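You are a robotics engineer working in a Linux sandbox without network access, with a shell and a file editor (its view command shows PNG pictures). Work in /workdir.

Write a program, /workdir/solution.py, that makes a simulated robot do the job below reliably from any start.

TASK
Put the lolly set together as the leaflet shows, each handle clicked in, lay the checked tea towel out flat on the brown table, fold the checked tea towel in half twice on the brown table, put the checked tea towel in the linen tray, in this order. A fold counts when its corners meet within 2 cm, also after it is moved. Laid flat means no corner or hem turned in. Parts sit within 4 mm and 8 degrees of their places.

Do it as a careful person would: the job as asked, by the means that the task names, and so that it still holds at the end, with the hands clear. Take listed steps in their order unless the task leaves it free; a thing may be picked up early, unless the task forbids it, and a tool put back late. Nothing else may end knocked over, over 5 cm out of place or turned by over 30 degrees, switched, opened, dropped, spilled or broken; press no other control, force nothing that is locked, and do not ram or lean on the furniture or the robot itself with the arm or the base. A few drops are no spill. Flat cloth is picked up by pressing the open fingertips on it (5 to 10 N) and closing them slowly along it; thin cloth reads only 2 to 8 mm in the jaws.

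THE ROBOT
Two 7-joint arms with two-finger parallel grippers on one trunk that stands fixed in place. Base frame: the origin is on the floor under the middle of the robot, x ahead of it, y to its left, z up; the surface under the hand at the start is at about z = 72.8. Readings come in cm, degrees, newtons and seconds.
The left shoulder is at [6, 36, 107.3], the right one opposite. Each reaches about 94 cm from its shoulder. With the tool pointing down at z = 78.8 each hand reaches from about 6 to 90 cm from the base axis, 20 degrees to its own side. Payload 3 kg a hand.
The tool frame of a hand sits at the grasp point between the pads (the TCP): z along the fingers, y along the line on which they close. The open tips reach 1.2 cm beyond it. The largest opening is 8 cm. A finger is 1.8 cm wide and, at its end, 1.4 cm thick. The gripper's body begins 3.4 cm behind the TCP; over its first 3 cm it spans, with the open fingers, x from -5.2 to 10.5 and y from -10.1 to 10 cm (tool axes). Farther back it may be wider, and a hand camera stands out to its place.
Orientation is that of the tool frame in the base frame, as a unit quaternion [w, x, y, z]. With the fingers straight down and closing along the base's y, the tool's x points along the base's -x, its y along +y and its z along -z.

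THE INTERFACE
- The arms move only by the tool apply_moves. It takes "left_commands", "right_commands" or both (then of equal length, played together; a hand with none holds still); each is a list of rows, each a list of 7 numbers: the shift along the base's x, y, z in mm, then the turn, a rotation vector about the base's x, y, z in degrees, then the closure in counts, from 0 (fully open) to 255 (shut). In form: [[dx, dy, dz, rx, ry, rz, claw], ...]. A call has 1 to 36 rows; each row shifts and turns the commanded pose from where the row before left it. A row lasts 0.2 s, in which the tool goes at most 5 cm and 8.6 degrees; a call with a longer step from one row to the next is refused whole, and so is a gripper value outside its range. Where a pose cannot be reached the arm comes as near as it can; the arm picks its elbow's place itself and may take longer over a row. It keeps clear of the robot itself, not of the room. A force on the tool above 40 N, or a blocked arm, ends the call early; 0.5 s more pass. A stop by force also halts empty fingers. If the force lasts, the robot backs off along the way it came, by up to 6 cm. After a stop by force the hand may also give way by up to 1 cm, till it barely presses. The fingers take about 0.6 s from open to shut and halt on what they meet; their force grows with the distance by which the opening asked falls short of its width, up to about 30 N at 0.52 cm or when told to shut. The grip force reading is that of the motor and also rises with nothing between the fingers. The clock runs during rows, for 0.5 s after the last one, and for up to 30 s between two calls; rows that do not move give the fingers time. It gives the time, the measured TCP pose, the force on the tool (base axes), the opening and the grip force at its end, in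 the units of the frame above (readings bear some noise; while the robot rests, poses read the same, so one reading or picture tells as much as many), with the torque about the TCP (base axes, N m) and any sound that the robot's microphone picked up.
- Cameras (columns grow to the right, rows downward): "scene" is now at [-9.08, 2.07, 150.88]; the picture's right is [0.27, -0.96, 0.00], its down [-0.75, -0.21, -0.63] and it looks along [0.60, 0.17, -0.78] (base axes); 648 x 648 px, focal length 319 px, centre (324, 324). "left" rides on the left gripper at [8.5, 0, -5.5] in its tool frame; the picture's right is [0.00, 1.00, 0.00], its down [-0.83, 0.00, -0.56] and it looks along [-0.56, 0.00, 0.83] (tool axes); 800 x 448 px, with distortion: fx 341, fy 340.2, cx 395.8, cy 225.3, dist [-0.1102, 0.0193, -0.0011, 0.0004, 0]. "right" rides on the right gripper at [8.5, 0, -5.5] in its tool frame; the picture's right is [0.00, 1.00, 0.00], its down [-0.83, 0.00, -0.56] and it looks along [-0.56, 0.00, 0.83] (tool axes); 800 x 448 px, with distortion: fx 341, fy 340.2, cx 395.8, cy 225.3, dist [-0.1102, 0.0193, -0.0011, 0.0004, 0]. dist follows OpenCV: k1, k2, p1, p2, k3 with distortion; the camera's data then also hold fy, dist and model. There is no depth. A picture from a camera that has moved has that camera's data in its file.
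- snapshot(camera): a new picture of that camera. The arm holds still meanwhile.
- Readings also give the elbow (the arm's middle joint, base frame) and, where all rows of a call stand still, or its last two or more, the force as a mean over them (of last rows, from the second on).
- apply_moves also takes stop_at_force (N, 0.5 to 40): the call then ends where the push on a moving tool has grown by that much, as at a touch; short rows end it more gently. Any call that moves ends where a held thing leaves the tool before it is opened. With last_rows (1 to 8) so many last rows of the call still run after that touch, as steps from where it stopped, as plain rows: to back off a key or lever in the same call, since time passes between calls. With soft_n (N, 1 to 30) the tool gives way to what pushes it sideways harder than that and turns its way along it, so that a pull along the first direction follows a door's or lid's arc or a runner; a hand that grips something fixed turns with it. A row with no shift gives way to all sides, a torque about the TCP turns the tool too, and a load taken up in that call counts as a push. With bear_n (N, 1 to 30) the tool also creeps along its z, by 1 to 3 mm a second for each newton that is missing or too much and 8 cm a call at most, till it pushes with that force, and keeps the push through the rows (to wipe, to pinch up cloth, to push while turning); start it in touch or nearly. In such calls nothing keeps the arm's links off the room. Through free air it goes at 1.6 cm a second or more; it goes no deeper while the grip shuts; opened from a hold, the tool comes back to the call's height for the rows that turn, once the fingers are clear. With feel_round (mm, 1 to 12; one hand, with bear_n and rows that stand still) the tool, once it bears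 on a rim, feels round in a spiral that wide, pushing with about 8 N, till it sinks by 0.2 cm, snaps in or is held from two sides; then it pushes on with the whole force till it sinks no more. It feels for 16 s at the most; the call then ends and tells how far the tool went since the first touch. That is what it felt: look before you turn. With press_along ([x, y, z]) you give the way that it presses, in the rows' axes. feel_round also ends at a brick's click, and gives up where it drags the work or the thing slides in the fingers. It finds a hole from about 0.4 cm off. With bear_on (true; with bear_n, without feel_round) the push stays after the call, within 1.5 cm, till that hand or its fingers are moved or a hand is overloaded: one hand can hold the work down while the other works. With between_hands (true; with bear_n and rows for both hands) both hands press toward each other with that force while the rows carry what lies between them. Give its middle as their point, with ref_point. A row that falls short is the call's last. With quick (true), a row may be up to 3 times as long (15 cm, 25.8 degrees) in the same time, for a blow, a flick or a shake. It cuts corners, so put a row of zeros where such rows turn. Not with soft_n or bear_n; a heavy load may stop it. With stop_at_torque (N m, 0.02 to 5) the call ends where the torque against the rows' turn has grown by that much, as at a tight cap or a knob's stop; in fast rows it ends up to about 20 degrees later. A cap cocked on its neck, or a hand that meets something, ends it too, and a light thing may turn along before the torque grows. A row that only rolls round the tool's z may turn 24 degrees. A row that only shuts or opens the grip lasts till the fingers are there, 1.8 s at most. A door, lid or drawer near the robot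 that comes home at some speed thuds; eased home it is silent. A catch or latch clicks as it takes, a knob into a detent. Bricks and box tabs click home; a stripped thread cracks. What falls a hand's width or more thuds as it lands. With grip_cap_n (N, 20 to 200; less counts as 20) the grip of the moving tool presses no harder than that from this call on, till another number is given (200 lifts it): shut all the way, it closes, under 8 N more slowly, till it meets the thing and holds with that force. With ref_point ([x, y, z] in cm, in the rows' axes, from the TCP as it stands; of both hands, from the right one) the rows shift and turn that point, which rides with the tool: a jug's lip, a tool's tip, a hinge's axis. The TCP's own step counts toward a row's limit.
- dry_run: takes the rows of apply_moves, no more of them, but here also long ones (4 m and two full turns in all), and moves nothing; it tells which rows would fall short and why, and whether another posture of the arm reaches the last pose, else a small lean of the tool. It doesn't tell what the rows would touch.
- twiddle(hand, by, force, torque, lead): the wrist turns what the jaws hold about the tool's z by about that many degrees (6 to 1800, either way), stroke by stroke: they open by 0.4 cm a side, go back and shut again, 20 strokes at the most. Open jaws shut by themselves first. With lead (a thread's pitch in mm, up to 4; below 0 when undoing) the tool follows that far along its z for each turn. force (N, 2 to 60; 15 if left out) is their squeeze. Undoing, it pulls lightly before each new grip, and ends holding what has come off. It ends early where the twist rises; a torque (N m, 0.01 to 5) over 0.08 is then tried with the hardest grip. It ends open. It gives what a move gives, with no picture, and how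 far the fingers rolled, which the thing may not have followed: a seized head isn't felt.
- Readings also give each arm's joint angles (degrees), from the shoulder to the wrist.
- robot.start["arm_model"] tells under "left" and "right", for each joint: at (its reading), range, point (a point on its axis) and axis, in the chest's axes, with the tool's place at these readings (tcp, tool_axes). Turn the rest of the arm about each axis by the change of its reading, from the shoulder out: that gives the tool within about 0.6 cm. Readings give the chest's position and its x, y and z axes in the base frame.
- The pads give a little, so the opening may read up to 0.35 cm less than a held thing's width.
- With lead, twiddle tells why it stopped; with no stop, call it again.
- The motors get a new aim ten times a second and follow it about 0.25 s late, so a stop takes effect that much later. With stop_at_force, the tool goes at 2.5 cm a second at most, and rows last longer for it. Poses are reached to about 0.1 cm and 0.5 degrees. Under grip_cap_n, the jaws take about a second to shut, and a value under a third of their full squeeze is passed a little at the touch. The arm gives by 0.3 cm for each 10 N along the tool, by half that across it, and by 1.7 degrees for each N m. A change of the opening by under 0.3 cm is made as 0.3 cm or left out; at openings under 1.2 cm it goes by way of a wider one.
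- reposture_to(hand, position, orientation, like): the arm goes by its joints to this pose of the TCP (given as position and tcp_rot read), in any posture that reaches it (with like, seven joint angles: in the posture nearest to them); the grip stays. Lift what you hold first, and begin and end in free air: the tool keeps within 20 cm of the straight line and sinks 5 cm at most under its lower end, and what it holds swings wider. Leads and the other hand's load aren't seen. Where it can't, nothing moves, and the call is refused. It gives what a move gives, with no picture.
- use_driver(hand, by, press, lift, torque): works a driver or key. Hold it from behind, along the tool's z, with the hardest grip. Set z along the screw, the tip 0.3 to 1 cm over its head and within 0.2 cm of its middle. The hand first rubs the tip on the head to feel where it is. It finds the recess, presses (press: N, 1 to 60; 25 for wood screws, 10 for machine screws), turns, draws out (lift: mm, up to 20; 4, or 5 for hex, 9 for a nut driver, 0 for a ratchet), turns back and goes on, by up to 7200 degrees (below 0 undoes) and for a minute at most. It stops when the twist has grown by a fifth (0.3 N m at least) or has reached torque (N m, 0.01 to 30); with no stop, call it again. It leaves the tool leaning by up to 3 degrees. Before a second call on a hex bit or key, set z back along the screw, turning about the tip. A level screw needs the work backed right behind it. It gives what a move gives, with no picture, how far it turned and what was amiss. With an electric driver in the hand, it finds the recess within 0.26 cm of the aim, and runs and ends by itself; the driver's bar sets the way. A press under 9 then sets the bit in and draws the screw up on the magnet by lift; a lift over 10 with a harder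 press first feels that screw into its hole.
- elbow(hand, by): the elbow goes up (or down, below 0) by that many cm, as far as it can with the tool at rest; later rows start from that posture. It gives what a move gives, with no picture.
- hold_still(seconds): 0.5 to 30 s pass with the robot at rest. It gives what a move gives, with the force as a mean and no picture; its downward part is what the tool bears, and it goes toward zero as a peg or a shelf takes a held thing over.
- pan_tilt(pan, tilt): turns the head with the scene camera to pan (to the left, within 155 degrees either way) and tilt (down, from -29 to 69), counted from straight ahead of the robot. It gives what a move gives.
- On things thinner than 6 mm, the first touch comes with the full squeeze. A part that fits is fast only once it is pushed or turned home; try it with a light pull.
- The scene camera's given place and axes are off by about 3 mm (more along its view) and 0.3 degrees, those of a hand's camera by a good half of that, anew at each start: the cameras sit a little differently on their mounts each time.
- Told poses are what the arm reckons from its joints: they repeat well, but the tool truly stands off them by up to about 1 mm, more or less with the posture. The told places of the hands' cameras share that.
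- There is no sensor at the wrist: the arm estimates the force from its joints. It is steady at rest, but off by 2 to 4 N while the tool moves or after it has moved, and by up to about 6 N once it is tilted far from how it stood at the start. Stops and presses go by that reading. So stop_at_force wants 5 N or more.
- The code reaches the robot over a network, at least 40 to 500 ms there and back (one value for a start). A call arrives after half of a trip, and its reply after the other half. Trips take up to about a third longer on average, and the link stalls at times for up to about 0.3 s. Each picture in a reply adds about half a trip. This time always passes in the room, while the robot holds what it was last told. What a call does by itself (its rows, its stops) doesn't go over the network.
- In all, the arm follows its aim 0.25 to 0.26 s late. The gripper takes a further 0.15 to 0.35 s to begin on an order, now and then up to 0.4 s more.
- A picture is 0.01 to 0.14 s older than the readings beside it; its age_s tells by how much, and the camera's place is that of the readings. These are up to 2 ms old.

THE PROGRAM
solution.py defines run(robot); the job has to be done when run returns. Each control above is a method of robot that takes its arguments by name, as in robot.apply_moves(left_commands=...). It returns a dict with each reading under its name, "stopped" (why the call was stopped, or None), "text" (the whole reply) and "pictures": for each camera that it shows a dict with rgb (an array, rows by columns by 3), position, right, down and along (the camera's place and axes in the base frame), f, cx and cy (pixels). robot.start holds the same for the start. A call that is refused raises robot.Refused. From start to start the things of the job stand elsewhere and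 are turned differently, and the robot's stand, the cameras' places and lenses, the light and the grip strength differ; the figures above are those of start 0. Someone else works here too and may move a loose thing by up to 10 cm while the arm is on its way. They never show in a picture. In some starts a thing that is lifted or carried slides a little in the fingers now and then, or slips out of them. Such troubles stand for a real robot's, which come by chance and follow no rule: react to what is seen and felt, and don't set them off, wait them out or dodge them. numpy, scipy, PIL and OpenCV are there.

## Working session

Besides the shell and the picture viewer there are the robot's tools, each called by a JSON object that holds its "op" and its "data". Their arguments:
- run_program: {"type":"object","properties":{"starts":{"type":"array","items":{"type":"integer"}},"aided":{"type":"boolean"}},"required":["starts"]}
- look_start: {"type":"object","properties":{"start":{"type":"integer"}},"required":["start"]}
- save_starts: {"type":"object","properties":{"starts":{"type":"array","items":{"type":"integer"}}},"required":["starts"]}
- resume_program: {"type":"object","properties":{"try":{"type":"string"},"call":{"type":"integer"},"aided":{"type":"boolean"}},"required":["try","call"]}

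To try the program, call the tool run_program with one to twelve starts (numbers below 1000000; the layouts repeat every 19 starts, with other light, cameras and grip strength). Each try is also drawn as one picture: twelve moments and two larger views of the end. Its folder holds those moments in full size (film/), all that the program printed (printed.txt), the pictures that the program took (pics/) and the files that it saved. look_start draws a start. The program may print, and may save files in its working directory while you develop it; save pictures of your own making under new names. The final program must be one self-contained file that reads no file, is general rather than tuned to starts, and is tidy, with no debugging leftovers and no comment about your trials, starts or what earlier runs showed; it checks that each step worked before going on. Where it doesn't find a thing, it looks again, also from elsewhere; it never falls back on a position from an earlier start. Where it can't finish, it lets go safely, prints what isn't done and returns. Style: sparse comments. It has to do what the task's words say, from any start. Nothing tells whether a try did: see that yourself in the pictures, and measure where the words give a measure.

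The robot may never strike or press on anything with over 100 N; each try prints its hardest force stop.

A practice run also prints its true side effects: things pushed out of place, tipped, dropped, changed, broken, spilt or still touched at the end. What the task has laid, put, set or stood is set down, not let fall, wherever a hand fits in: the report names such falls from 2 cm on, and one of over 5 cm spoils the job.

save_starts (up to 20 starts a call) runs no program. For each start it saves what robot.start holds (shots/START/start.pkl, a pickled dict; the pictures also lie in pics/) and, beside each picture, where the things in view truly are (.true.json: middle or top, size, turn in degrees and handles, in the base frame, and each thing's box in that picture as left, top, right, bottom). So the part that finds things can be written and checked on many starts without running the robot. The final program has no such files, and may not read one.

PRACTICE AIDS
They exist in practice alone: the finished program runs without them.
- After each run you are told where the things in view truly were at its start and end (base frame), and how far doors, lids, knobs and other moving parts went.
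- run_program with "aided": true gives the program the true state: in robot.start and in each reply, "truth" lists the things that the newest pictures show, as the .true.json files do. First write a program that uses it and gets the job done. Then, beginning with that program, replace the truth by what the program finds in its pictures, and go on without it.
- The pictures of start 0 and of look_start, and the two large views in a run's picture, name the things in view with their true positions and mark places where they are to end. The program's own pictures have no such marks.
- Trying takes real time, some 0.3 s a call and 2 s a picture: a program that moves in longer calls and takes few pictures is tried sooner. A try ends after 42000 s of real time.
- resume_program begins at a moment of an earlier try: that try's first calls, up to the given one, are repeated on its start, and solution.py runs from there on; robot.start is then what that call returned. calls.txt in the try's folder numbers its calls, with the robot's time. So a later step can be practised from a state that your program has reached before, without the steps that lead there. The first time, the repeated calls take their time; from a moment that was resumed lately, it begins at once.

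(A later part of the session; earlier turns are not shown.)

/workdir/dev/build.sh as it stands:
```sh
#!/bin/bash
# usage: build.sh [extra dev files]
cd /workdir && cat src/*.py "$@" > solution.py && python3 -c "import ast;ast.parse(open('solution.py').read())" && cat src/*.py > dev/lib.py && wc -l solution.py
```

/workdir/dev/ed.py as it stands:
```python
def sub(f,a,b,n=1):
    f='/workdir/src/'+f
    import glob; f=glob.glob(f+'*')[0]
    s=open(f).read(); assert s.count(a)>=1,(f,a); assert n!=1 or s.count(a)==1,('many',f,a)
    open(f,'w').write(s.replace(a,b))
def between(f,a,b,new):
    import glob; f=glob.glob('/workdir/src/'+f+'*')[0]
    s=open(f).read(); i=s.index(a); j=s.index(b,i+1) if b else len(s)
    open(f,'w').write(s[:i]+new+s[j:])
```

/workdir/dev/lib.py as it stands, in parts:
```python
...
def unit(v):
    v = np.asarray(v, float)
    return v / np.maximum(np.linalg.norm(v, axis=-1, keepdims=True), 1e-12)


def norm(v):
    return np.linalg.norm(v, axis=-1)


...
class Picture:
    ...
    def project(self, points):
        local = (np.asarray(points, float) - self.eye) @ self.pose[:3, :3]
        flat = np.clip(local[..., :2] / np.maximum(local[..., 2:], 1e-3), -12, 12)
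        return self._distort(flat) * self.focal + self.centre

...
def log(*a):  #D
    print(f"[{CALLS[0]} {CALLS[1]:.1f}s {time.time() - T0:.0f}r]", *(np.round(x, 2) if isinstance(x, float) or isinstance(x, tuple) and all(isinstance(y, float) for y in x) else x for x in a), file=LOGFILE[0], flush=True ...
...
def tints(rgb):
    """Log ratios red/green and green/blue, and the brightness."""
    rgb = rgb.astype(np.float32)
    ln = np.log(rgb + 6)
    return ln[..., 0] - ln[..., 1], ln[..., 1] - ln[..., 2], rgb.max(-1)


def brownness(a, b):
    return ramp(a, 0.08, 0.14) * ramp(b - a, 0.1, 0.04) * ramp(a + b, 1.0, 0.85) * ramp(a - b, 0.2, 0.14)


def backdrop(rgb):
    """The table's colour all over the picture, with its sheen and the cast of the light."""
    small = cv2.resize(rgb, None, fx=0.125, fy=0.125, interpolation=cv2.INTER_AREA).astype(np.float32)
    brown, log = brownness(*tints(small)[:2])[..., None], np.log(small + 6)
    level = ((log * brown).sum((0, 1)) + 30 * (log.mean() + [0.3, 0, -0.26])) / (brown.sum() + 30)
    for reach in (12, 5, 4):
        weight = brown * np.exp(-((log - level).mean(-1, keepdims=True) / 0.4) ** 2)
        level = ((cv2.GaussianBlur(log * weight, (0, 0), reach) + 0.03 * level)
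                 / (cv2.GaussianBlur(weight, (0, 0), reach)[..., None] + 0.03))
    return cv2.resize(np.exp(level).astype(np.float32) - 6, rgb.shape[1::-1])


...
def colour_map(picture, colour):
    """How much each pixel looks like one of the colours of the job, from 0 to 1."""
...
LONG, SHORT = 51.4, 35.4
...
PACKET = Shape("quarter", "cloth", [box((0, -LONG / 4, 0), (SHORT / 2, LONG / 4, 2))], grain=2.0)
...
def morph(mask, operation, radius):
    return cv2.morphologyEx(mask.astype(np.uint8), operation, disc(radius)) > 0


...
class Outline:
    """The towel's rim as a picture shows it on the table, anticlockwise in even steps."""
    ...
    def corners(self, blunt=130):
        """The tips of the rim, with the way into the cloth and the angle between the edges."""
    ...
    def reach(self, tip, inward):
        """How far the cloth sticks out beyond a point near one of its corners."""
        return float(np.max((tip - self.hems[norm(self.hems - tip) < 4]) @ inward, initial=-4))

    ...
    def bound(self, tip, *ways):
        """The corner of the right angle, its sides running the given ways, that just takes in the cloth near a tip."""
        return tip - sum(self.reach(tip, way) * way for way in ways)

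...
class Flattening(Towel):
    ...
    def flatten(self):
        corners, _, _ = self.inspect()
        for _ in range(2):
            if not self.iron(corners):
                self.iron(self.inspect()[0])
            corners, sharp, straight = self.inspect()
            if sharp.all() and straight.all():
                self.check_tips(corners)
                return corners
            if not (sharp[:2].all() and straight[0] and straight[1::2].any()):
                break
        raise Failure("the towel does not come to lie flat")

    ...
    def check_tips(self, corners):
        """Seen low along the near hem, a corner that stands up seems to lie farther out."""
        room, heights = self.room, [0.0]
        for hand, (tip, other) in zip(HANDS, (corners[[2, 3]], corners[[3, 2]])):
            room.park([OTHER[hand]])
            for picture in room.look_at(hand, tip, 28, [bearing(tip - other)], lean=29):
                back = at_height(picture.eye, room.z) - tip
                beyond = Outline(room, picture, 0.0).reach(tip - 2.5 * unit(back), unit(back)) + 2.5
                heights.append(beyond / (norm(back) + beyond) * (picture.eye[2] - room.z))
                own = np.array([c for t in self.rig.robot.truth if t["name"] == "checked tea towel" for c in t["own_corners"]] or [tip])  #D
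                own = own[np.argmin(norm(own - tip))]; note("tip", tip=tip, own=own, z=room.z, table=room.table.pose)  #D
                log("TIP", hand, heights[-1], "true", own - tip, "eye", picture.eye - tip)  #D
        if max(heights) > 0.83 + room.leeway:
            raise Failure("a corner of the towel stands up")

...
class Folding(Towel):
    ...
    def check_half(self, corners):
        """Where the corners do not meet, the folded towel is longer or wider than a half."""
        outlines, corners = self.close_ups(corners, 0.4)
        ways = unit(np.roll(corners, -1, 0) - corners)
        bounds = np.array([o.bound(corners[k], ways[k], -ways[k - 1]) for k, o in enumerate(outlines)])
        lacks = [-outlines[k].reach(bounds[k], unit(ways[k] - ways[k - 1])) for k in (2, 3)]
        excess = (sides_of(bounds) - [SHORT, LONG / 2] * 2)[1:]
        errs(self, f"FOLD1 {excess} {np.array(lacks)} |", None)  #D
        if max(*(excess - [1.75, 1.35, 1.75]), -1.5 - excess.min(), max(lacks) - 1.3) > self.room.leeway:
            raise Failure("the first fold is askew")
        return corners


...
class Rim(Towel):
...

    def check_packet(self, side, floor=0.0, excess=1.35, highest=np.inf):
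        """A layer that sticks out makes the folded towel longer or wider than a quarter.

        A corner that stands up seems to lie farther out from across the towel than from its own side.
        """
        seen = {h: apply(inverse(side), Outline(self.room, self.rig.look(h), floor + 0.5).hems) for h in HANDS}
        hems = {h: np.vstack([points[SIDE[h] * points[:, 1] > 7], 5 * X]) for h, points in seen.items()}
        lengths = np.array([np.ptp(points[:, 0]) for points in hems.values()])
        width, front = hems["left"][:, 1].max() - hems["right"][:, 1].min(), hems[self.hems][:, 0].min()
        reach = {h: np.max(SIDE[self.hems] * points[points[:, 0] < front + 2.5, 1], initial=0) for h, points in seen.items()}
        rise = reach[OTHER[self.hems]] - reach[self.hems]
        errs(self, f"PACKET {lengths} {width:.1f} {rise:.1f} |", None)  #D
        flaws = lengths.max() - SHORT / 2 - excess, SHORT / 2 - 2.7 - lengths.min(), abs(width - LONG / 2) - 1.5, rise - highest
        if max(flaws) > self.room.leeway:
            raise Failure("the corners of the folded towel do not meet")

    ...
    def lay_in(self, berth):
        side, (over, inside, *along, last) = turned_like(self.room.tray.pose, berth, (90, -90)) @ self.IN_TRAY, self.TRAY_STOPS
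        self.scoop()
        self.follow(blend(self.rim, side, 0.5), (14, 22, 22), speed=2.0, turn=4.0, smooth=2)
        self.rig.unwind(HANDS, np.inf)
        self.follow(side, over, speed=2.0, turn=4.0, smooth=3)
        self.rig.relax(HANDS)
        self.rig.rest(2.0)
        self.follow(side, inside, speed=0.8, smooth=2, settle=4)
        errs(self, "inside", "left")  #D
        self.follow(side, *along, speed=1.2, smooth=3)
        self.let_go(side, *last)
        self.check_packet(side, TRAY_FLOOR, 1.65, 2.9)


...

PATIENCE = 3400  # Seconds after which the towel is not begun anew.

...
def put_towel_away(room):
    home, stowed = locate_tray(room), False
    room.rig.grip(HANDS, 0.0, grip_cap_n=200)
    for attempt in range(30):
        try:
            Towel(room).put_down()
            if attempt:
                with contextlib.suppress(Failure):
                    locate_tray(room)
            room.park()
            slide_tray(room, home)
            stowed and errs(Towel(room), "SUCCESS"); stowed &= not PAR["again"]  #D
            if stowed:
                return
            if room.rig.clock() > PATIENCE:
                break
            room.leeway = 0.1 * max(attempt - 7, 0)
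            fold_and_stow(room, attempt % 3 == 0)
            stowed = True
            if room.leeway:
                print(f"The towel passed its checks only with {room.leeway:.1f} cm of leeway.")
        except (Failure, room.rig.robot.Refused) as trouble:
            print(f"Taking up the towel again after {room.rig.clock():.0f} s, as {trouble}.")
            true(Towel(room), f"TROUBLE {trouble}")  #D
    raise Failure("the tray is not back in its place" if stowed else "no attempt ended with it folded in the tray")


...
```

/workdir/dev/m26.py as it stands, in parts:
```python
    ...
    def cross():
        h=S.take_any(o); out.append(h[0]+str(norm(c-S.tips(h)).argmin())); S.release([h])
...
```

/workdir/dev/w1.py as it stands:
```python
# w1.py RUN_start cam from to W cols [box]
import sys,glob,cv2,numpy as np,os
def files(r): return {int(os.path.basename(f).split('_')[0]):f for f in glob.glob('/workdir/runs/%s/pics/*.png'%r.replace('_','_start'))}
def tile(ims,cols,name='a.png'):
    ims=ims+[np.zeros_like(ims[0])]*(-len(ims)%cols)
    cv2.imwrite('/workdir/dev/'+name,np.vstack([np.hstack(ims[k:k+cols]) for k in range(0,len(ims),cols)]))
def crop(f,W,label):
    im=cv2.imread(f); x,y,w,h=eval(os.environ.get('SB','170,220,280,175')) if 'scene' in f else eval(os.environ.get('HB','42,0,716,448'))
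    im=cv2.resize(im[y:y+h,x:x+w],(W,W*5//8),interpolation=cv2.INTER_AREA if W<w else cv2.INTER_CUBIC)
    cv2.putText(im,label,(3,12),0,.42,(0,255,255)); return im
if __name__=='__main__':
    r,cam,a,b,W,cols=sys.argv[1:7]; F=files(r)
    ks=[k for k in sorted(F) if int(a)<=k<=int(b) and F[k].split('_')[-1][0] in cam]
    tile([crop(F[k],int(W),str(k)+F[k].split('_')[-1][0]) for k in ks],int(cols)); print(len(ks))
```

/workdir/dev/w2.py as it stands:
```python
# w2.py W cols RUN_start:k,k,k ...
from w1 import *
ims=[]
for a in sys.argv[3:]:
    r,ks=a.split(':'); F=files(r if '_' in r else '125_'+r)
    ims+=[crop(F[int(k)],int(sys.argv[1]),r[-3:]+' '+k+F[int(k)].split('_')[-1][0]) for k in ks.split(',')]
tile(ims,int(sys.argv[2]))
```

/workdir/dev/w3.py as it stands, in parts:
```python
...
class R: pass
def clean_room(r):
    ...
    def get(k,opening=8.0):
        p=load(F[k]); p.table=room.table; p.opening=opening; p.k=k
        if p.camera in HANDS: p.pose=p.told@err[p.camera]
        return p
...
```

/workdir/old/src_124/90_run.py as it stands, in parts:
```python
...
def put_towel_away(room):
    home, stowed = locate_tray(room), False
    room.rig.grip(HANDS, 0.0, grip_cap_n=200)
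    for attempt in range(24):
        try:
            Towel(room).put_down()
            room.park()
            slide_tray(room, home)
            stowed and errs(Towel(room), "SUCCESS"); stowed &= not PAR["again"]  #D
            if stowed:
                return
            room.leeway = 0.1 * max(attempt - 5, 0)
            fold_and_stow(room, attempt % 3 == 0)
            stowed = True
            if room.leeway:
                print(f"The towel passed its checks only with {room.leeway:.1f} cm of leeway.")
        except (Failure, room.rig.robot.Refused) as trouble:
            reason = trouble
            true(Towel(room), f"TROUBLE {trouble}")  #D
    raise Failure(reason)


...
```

View /workdir/dev/a.png

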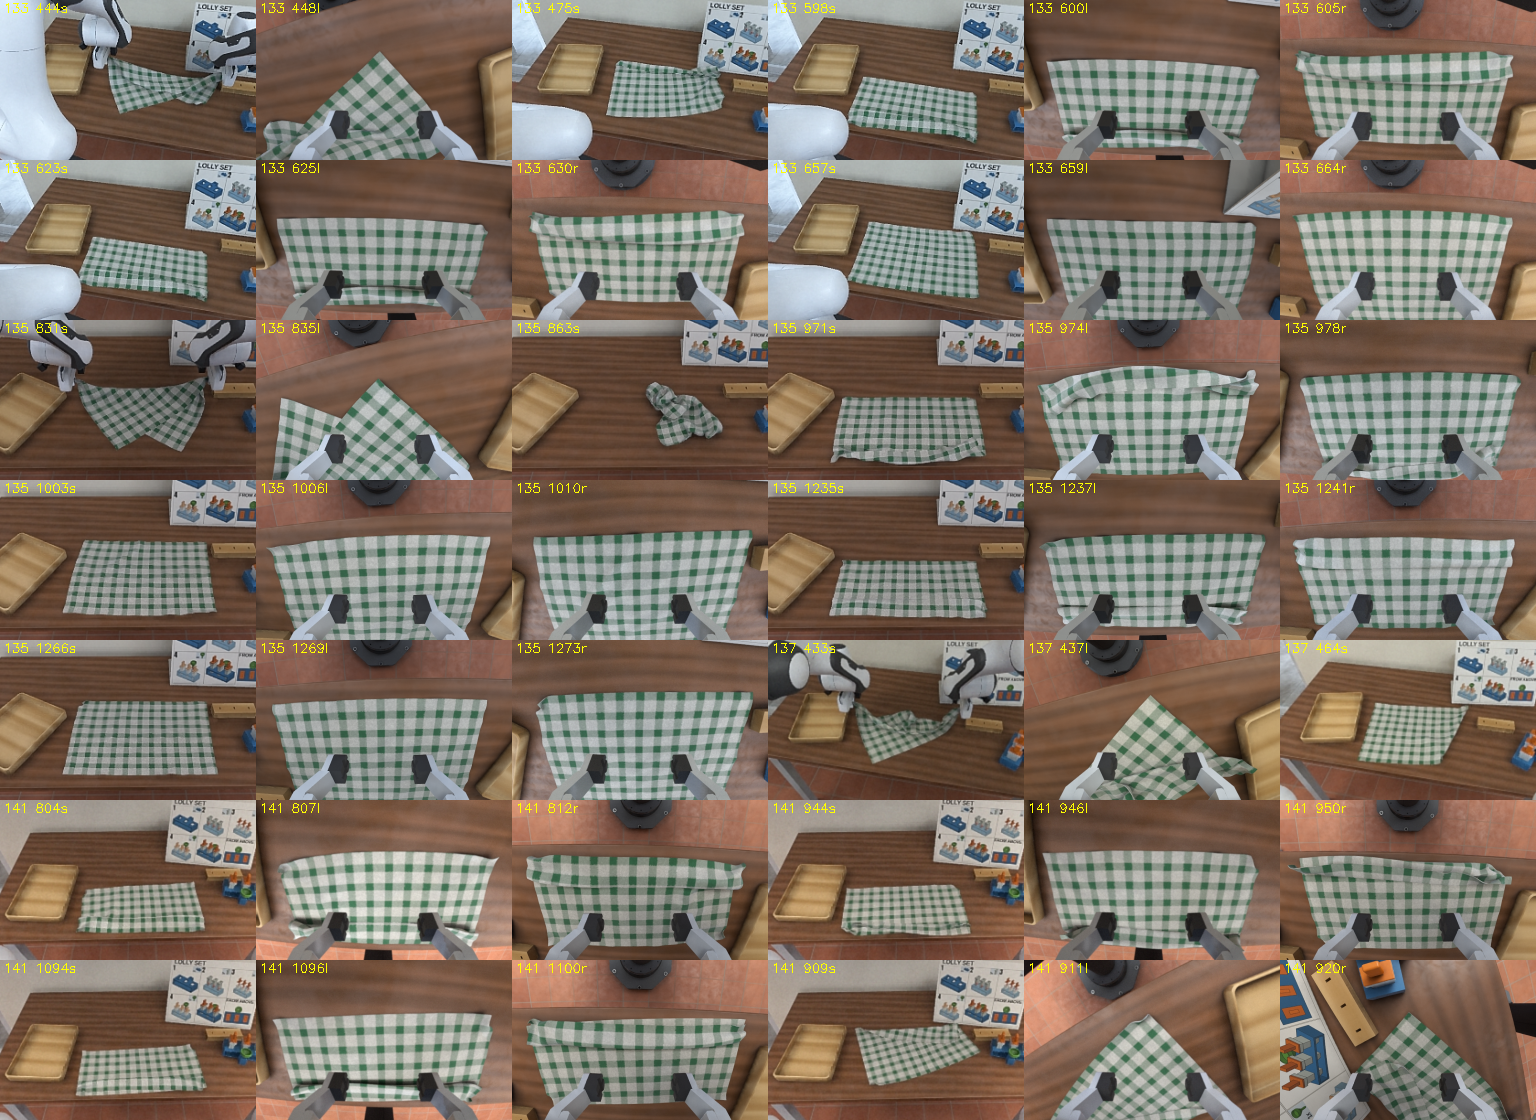

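```bash
cd /workdir/dev; python3 - <<'EOF'
import glob,re,numpy as np
for f in sorted(glob.glob('../runs/124_*/log.txt')):
    out=[]
    for l in open(f):
        m=re.match(r'\[[^]]*\] (FOLD1|pressed|SMOOTHED|at rim|shut|down|PACKET|SUCCESS)',l); c=re.findall(r'(-?[\d.]+),(-?[\d.]+),(-?[\d.]+) ',l)
        if m and len(c)>=4:
            c=np.array(c[:4],float); t=m.group(1)
            if t in('shut','at rim','down'): continue
            out.append(t[:2]+':'+','.join('%d'%round(10*z) for z in c[:,2]))
    if len(out)>5: print(f.split('_')[1][5:8],' '.join(out))
EOF
python3 - <<'EOF'
from w5 import *
room=clean_room('134'); p=room.get(594,6.); o=Outline(room,p,.4); c=sorted([x for x in o.corners(130) if p.project(x.tip)[1]<260],key=lambda x:p.project(x.tip)[0]); a,b=c[0].tip,c[-1].tip
w=unit(b-a); n=np.cross(Z,w); n*=np.sign(n@(o.points.mean(0)-a)); A=o.bound(a,w,n); B=o.bound(b,-w,n)
print(norm(A-B)-SHORT,-o.reach(A,unit(w+n)),-o.reach(B,unit(n-w)))
EOF
HB=400,130,400,250 python3 w2.py 500 3 134:594,631,634,637,643,696 >/dev/null; cp a.png b.png; HB=200,80,400,250 python3 w2.py 500 3 134:631,634,637,643,647,696 137:805,810,813;
```

```text
119 FO:0,0,2,1 pr:0,0,2,1 SM:0,0,2,1 PA:3,2,0,4 pr:3,2,0,4 SM:3,2,0,4 PA:9,8,6,11 SU:9,8,6,11
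125 FO:1,1,8,1 pr:1,1,8,1 SM:1,1,7,1 PA:3,4,10,1 pr:3,4,10,1 SM:3,4,9,1 PA:9,11,16,7 SU:9,11,16,7
126 FO:6,4,2,-1 pr:6,4,2,-1 SM:6,4,2,-1 PA:10,-1,1,2 pr:10,-1,1,2 SM:8,-1,1,2 PA:16,5,7,8 SU:16,5,7,8
127 FO:3,11,0,2 pr:3,11,0,2 SM:2,11,0,1 PA:10,0,3,4 pr:10,0,3,4 SM:7,0,3,5 PA:17,6,8,11 SU:16,6,9,11
128 FO:4,1,1,1 pr:4,1,1,1 SM:4,1,1,1 PA:2,4,4,3 pr:2,4,4,3 SM:2,4,4,3 PA:9,10,10,9 SU:9,10,10,9
129 FO:5,4,1,0 pr:5,4,1,0 SM:5,2,0,0 PA:0,7,5,0 pr:0,7,5,0 SM:0,6,4,0 PA:6,11,10,6 SU:6,12,10,6
48/ FO:0,0,11,6 pr:0,0,11,6 SM:0,0,11,6 PA:9,9,3,17 pr:9,9,3,17 SM:5,6,1,14 PA:15,14,10,23
1.2526194066837633 0.2000172257914041 0.8525053981903858
```

View /workdir/dev/a.png

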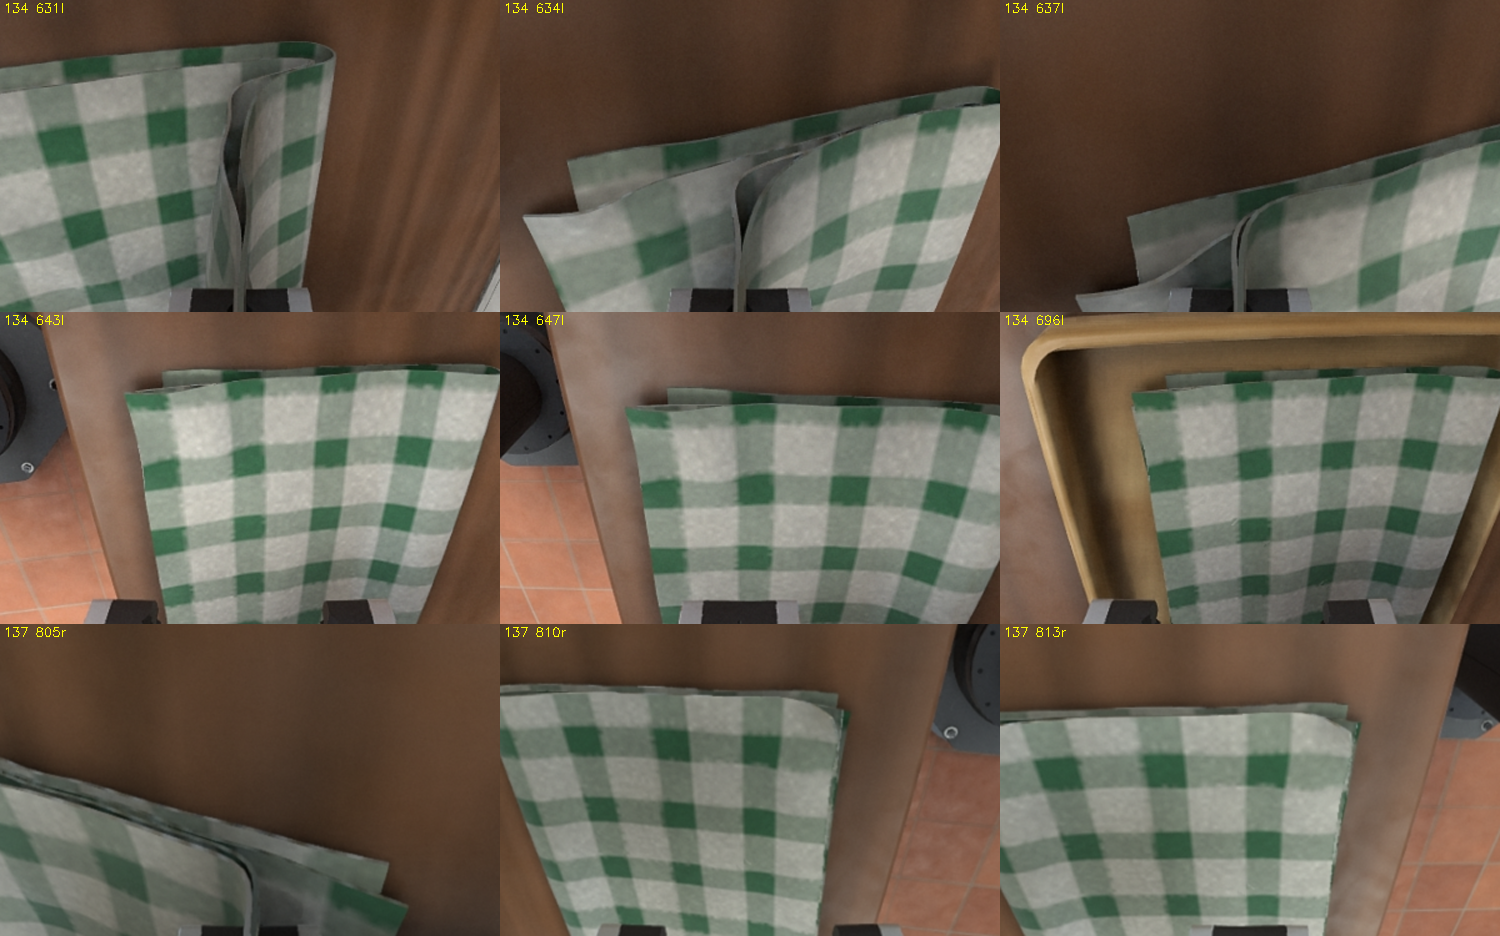

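```bash
cd /workdir/dev; cp lib.py lib_old.py; cat > e.py <<'EOF'
from ed import *
sub('10','''    brown, log = brownness(*tints(small)[:2])[..., None], np.log(small + 6)
''','''    a, b, _ = tints(small)
    # In warm light, the white between the towel's green squares looks brown too.
    towel = morph((a < -0.1) & (b > 0.1), cv2.MORPH_CLOSE, 6)
    brown, log = (brownness(a, b) * ~(towel & (a < 0.22)))[..., None], np.log(small + 6)
''')
sub('33','max(heights) > 0.83','max(heights) > 0.95')
sub('33','if not (sharp[:2].all() and straight[0] and straight[1::2].any()):','if not sharp[:2].all():')
sub('34','[1.75, 1.35, 1.75]','[1.75, 1.45, 1.75]')
sub('34','max(lacks) - 1.3','max(lacks) - 0.8')
sub('35','excess=1.35','excess=1.6')
sub('35','TRAY_FLOOR, 1.65, 2.9','TRAY_FLOOR, 1.75, 2.9')
sub('35','abs(width - LONG / 2) - 1.5','abs(width - LONG / 2) - 1.35')
sub('90','PATIENCE = 3400','PATIENCE = 5000')
sub('90','max(attempt - 7, 0)','max(attempt - 5, 0)')
sub('90','attempt % 3 == 0','attempt % 5 == 0')
EOF
python3 e.py; cd ..; bash dev/build.sh; python3 dev/final.py; grep -n "backdrop(" solution.py; grep -n "^def morph" -A5 solution.py; cd dev; cat > w8.py <<'EOF'
from w3 import *
import lib_old
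for s in sys.argv[1:]:
    room=clean_room(s); out=[]; worst=0
    for k in sorted(room.F)[8::7]:
        p,q=room.get(k,4.),room.get(k,4.)
        d={c:int(((colour_map(p,c)>.5)!=(lib_old.colour_map(q,c)>.5)).sum()) for c in ('orange','green','pale','cloth','wood')}
        if max(d.values())>300: out.append('%d%s:%s'%(k,p.camera[0],','.join(c[0]+str(v) for c,v in d.items() if v>300)))
    print(s,*out)
EOF
export OMP_NUM_THREADS=1; python3 w8.py 133 139 140 142 144 > /tmp/o1 2>&1 & python3 w3.py 380 4 140:657,915:0 140:654,682,720,754,941,976,1012,1048,629,555:6; wait; cat /tmp/o1
```

```text
3121 solution.py
2986 lines; longest 145
460:def backdrop(rgb):
489:        a0, b0, light0 = tints(backdrop(picture.rgb))
828:def morph(mask, operation, radius):
829-    return cv2.morphologyEx(mask.astype(np.uint8), operation, disc(radius)) > 0
830-
831-
832-def largest(mask, weights=None):
833-    labels, count = ndimage.label(mask)
133
139 203r:w505 295l:w503 401r:p319,c305
140 132r:o2287,p9566,c10228,w8048 299l:w350 378l:w669 447r:p709,c696 555r:p27032,c28926,w11102 807r:p25996,c27684,w11683 1083r:o319,p6638,c6768,w3112
142
144
```

View /workdir/dev/a.png

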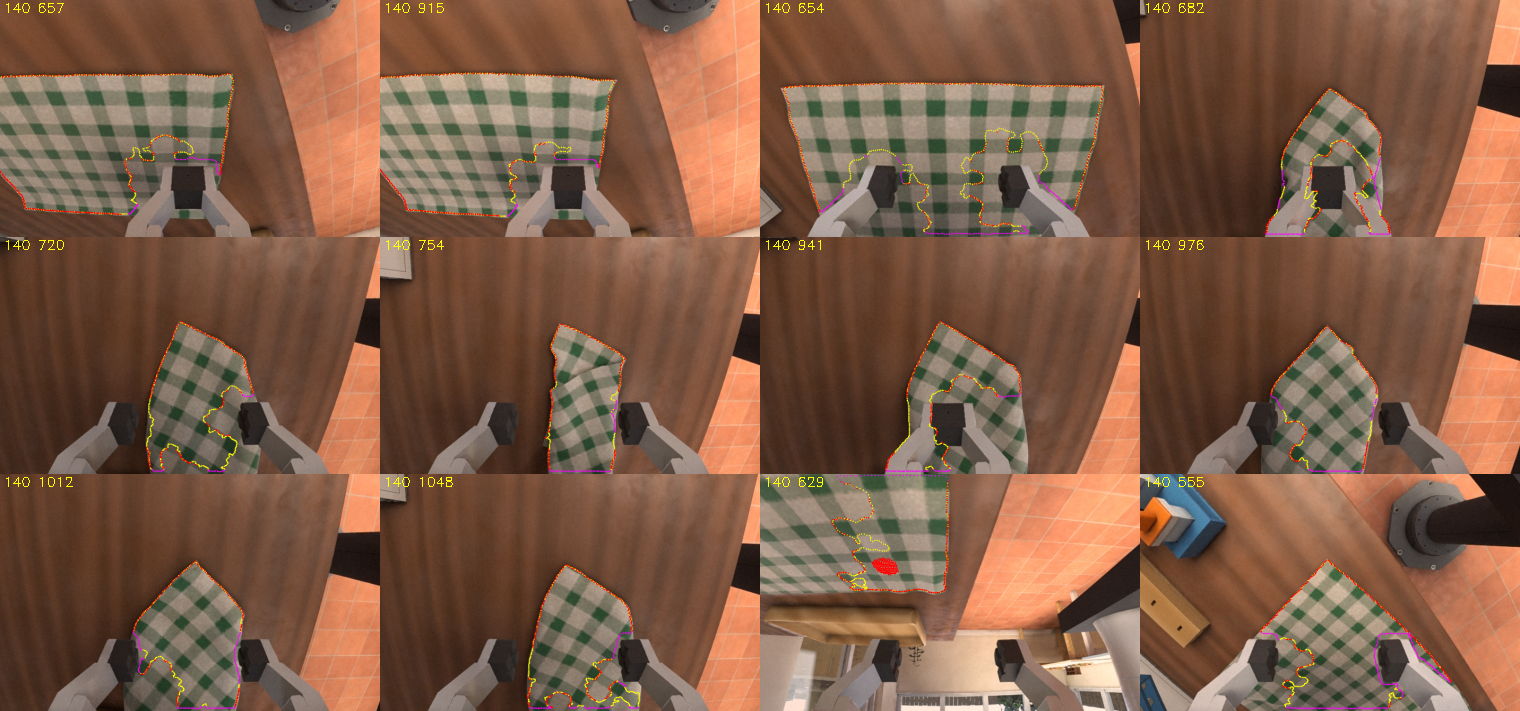

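```bash
cd /workdir/dev; cat > e.py <<'EOF'
from ed import *
sub('10','''    # In warm light, the white between the towel's green squares looks brown too.
    towel = morph((a < -0.1) & (b > 0.1), cv2.MORPH_CLOSE, 6)
    brown, log = (brownness(a, b) * ~(towel & (a < 0.22)))[..., None], np.log(small + 6)
''','''    # In warm light, white looks brown too; the towel shows how much.
    towel = morph((a < -0.1) & (b > 0.1), cv2.MORPH_CLOSE, 6) & (a < 0.18)
    white = np.percentile(a[towel], 88) if towel.sum() > 100 else 0.0
    brown, log = (brownness(a, b) * (a > white + 0.06))[..., None], np.log(small + 6)
''')
EOF
python3 e.py; cd ..; bash dev/build.sh; python3 dev/final.py; cd dev; export OMP_NUM_THREADS=1; python3 w8.py 133 139 140 142 144 > /tmp/o1 2>&1 & python3 w3.py 380 4 140:657,915,682,941:0 140:654,720,754,976,1012,1048,629,555:6; wait; cat /tmp/o1
```

```text
3122 solution.py
2987 lines; longest 145
133
139 137r:p556,c580,w334 203r:p2291,c2297,w540 269r:o343,p636,c638,w453 330r:p1489,c1486 401r:p1208,c1221 495r:p4690,c4693 750r:p521,c526
140 132r:o5961,p29836,c30985,w13415 447r:o1890,p36341,c36414,w820 555r:p37784,c39706,w14507 807r:p34461,c36111,w14035 1083r:o1972,p16781,c16913,w7955
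142
144
```

View /workdir/dev/a.png

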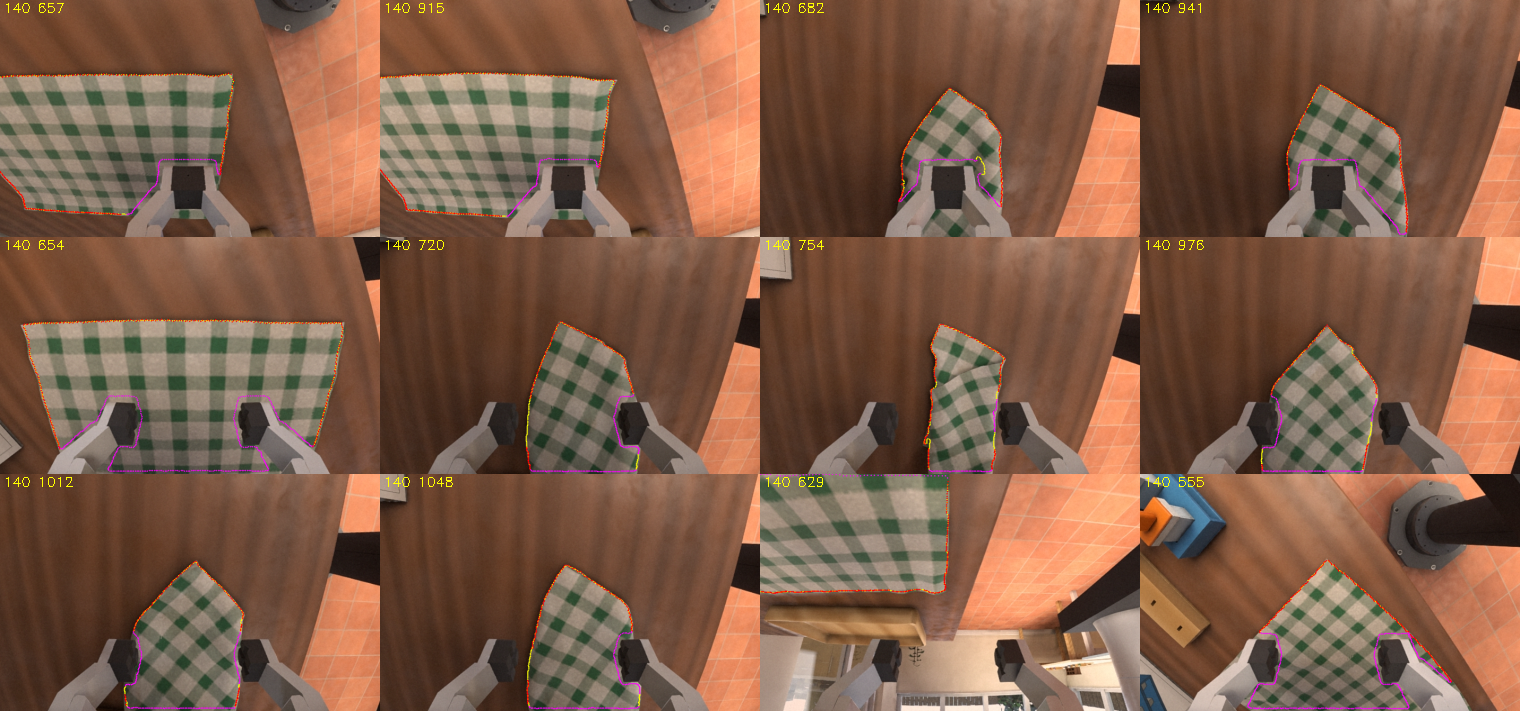

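{"op": "save_starts", "data": {"starts": [134]}}

```text
shots/134: start.pkl, 
```

```bash
cd /workdir/dev; SB=60,60,560,350 python3 w2.py 256 6 140:953,956,958,971,974,976,989,992,994,1007,1010,1012,1025,1028,1030,1043,1046,1048,1061,1064,1066,1079,1081,1083 133:1066,1070,1072,1086,1089,1092,1102,1114,1118,1121,1139,1142
```

```text
(no output)
```

View /workdir/dev/a.png

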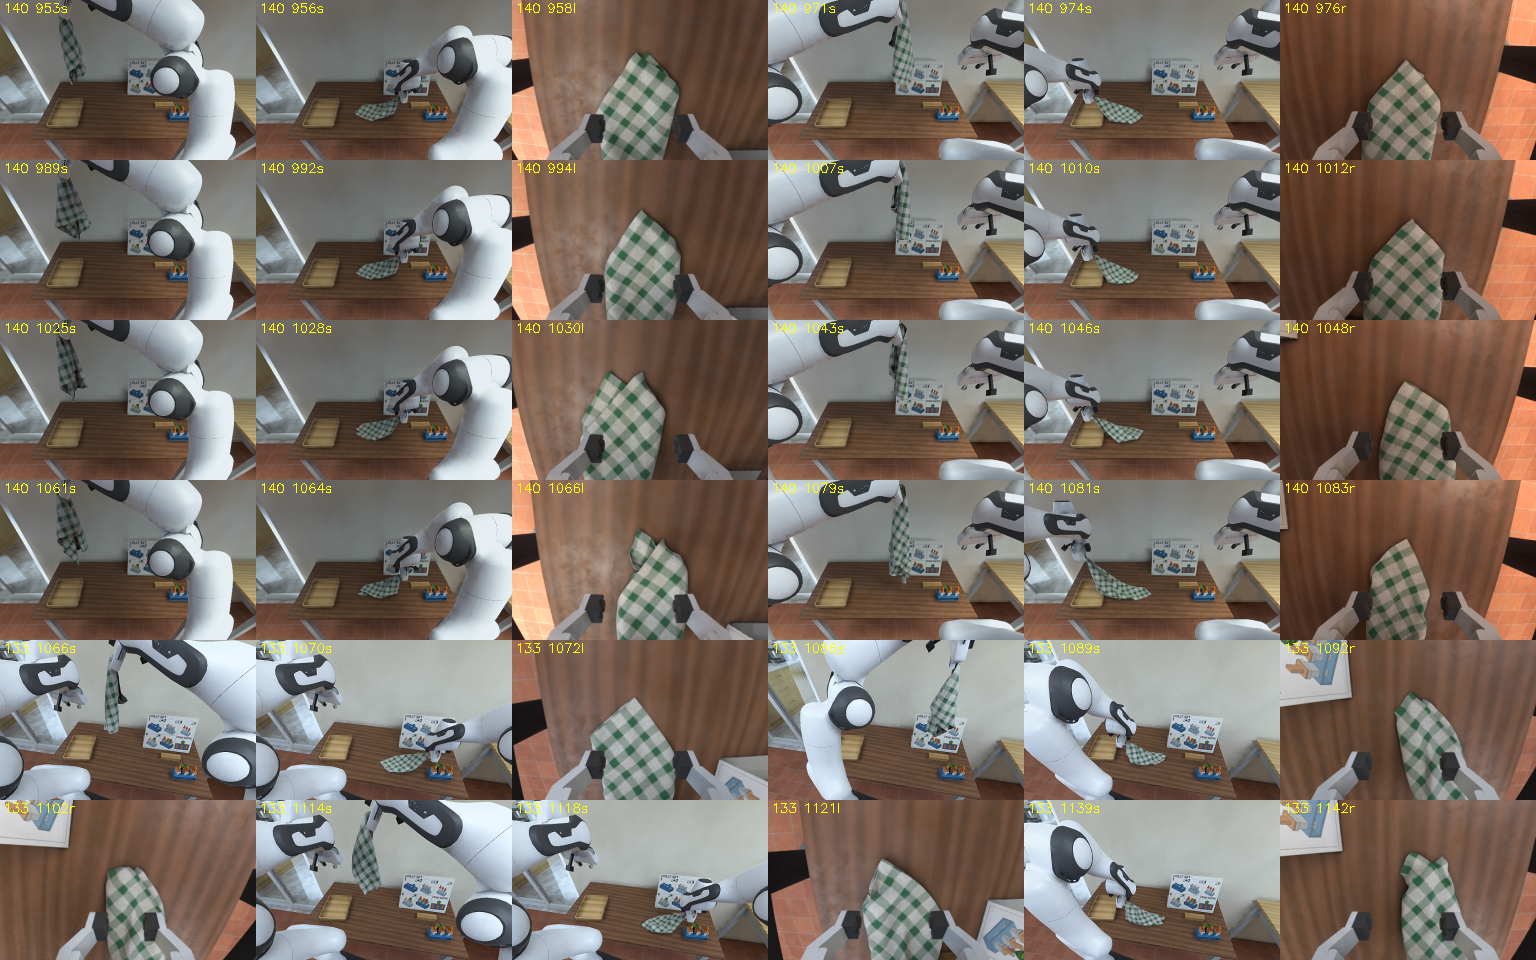

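```bash
cd /workdir; python3 dev/final.py; rm -rf old/src_127; cp -r src old/src_127; cp solution.py old/solution_127.py; python3 -c "import solution; print('ok', solution.PATIENCE)"; diff old/solution_125.py solution.py | grep '^>'
```

```text
2987 lines; longest 145
ok 5000
>     a, b, _ = tints(small)
>     # In warm light, white looks brown too; the towel shows how much.
>     towel = morph((a < -0.1) & (b > 0.1), cv2.MORPH_CLOSE, 6) & (a < 0.18)
>     white = np.percentile(a[towel], 88) if towel.sum() > 100 else 0.0
>     brown, log = (brownness(a, b) * (a > white + 0.06))[..., None], np.log(small + 6)
>             if not sharp[:2].all():
>         if max(heights) > 0.95 + room.leeway:
>         if max(*(excess - [1.75, 1.45, 1.75]), -1.5 - excess.min(), max(lacks) - 0.8) > self.room.leeway:
>     def check_packet(self, side, floor=0.0, excess=1.6, highest=np.inf):
>         flaws = lengths.max() - SHORT / 2 - excess, SHORT / 2 - 2.7 - lengths.min(), abs(width - LONG / 2) - 1.35, rise - highest
>         self.check_packet(side, TRAY_FLOOR, 1.75, 2.9)
> PATIENCE = 5000  # Seconds after which the towel is not begun anew.
>             room.leeway = 0.1 * max(attempt - 5, 0)
>             fold_and_stow(room, attempt % 5 == 0)
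```

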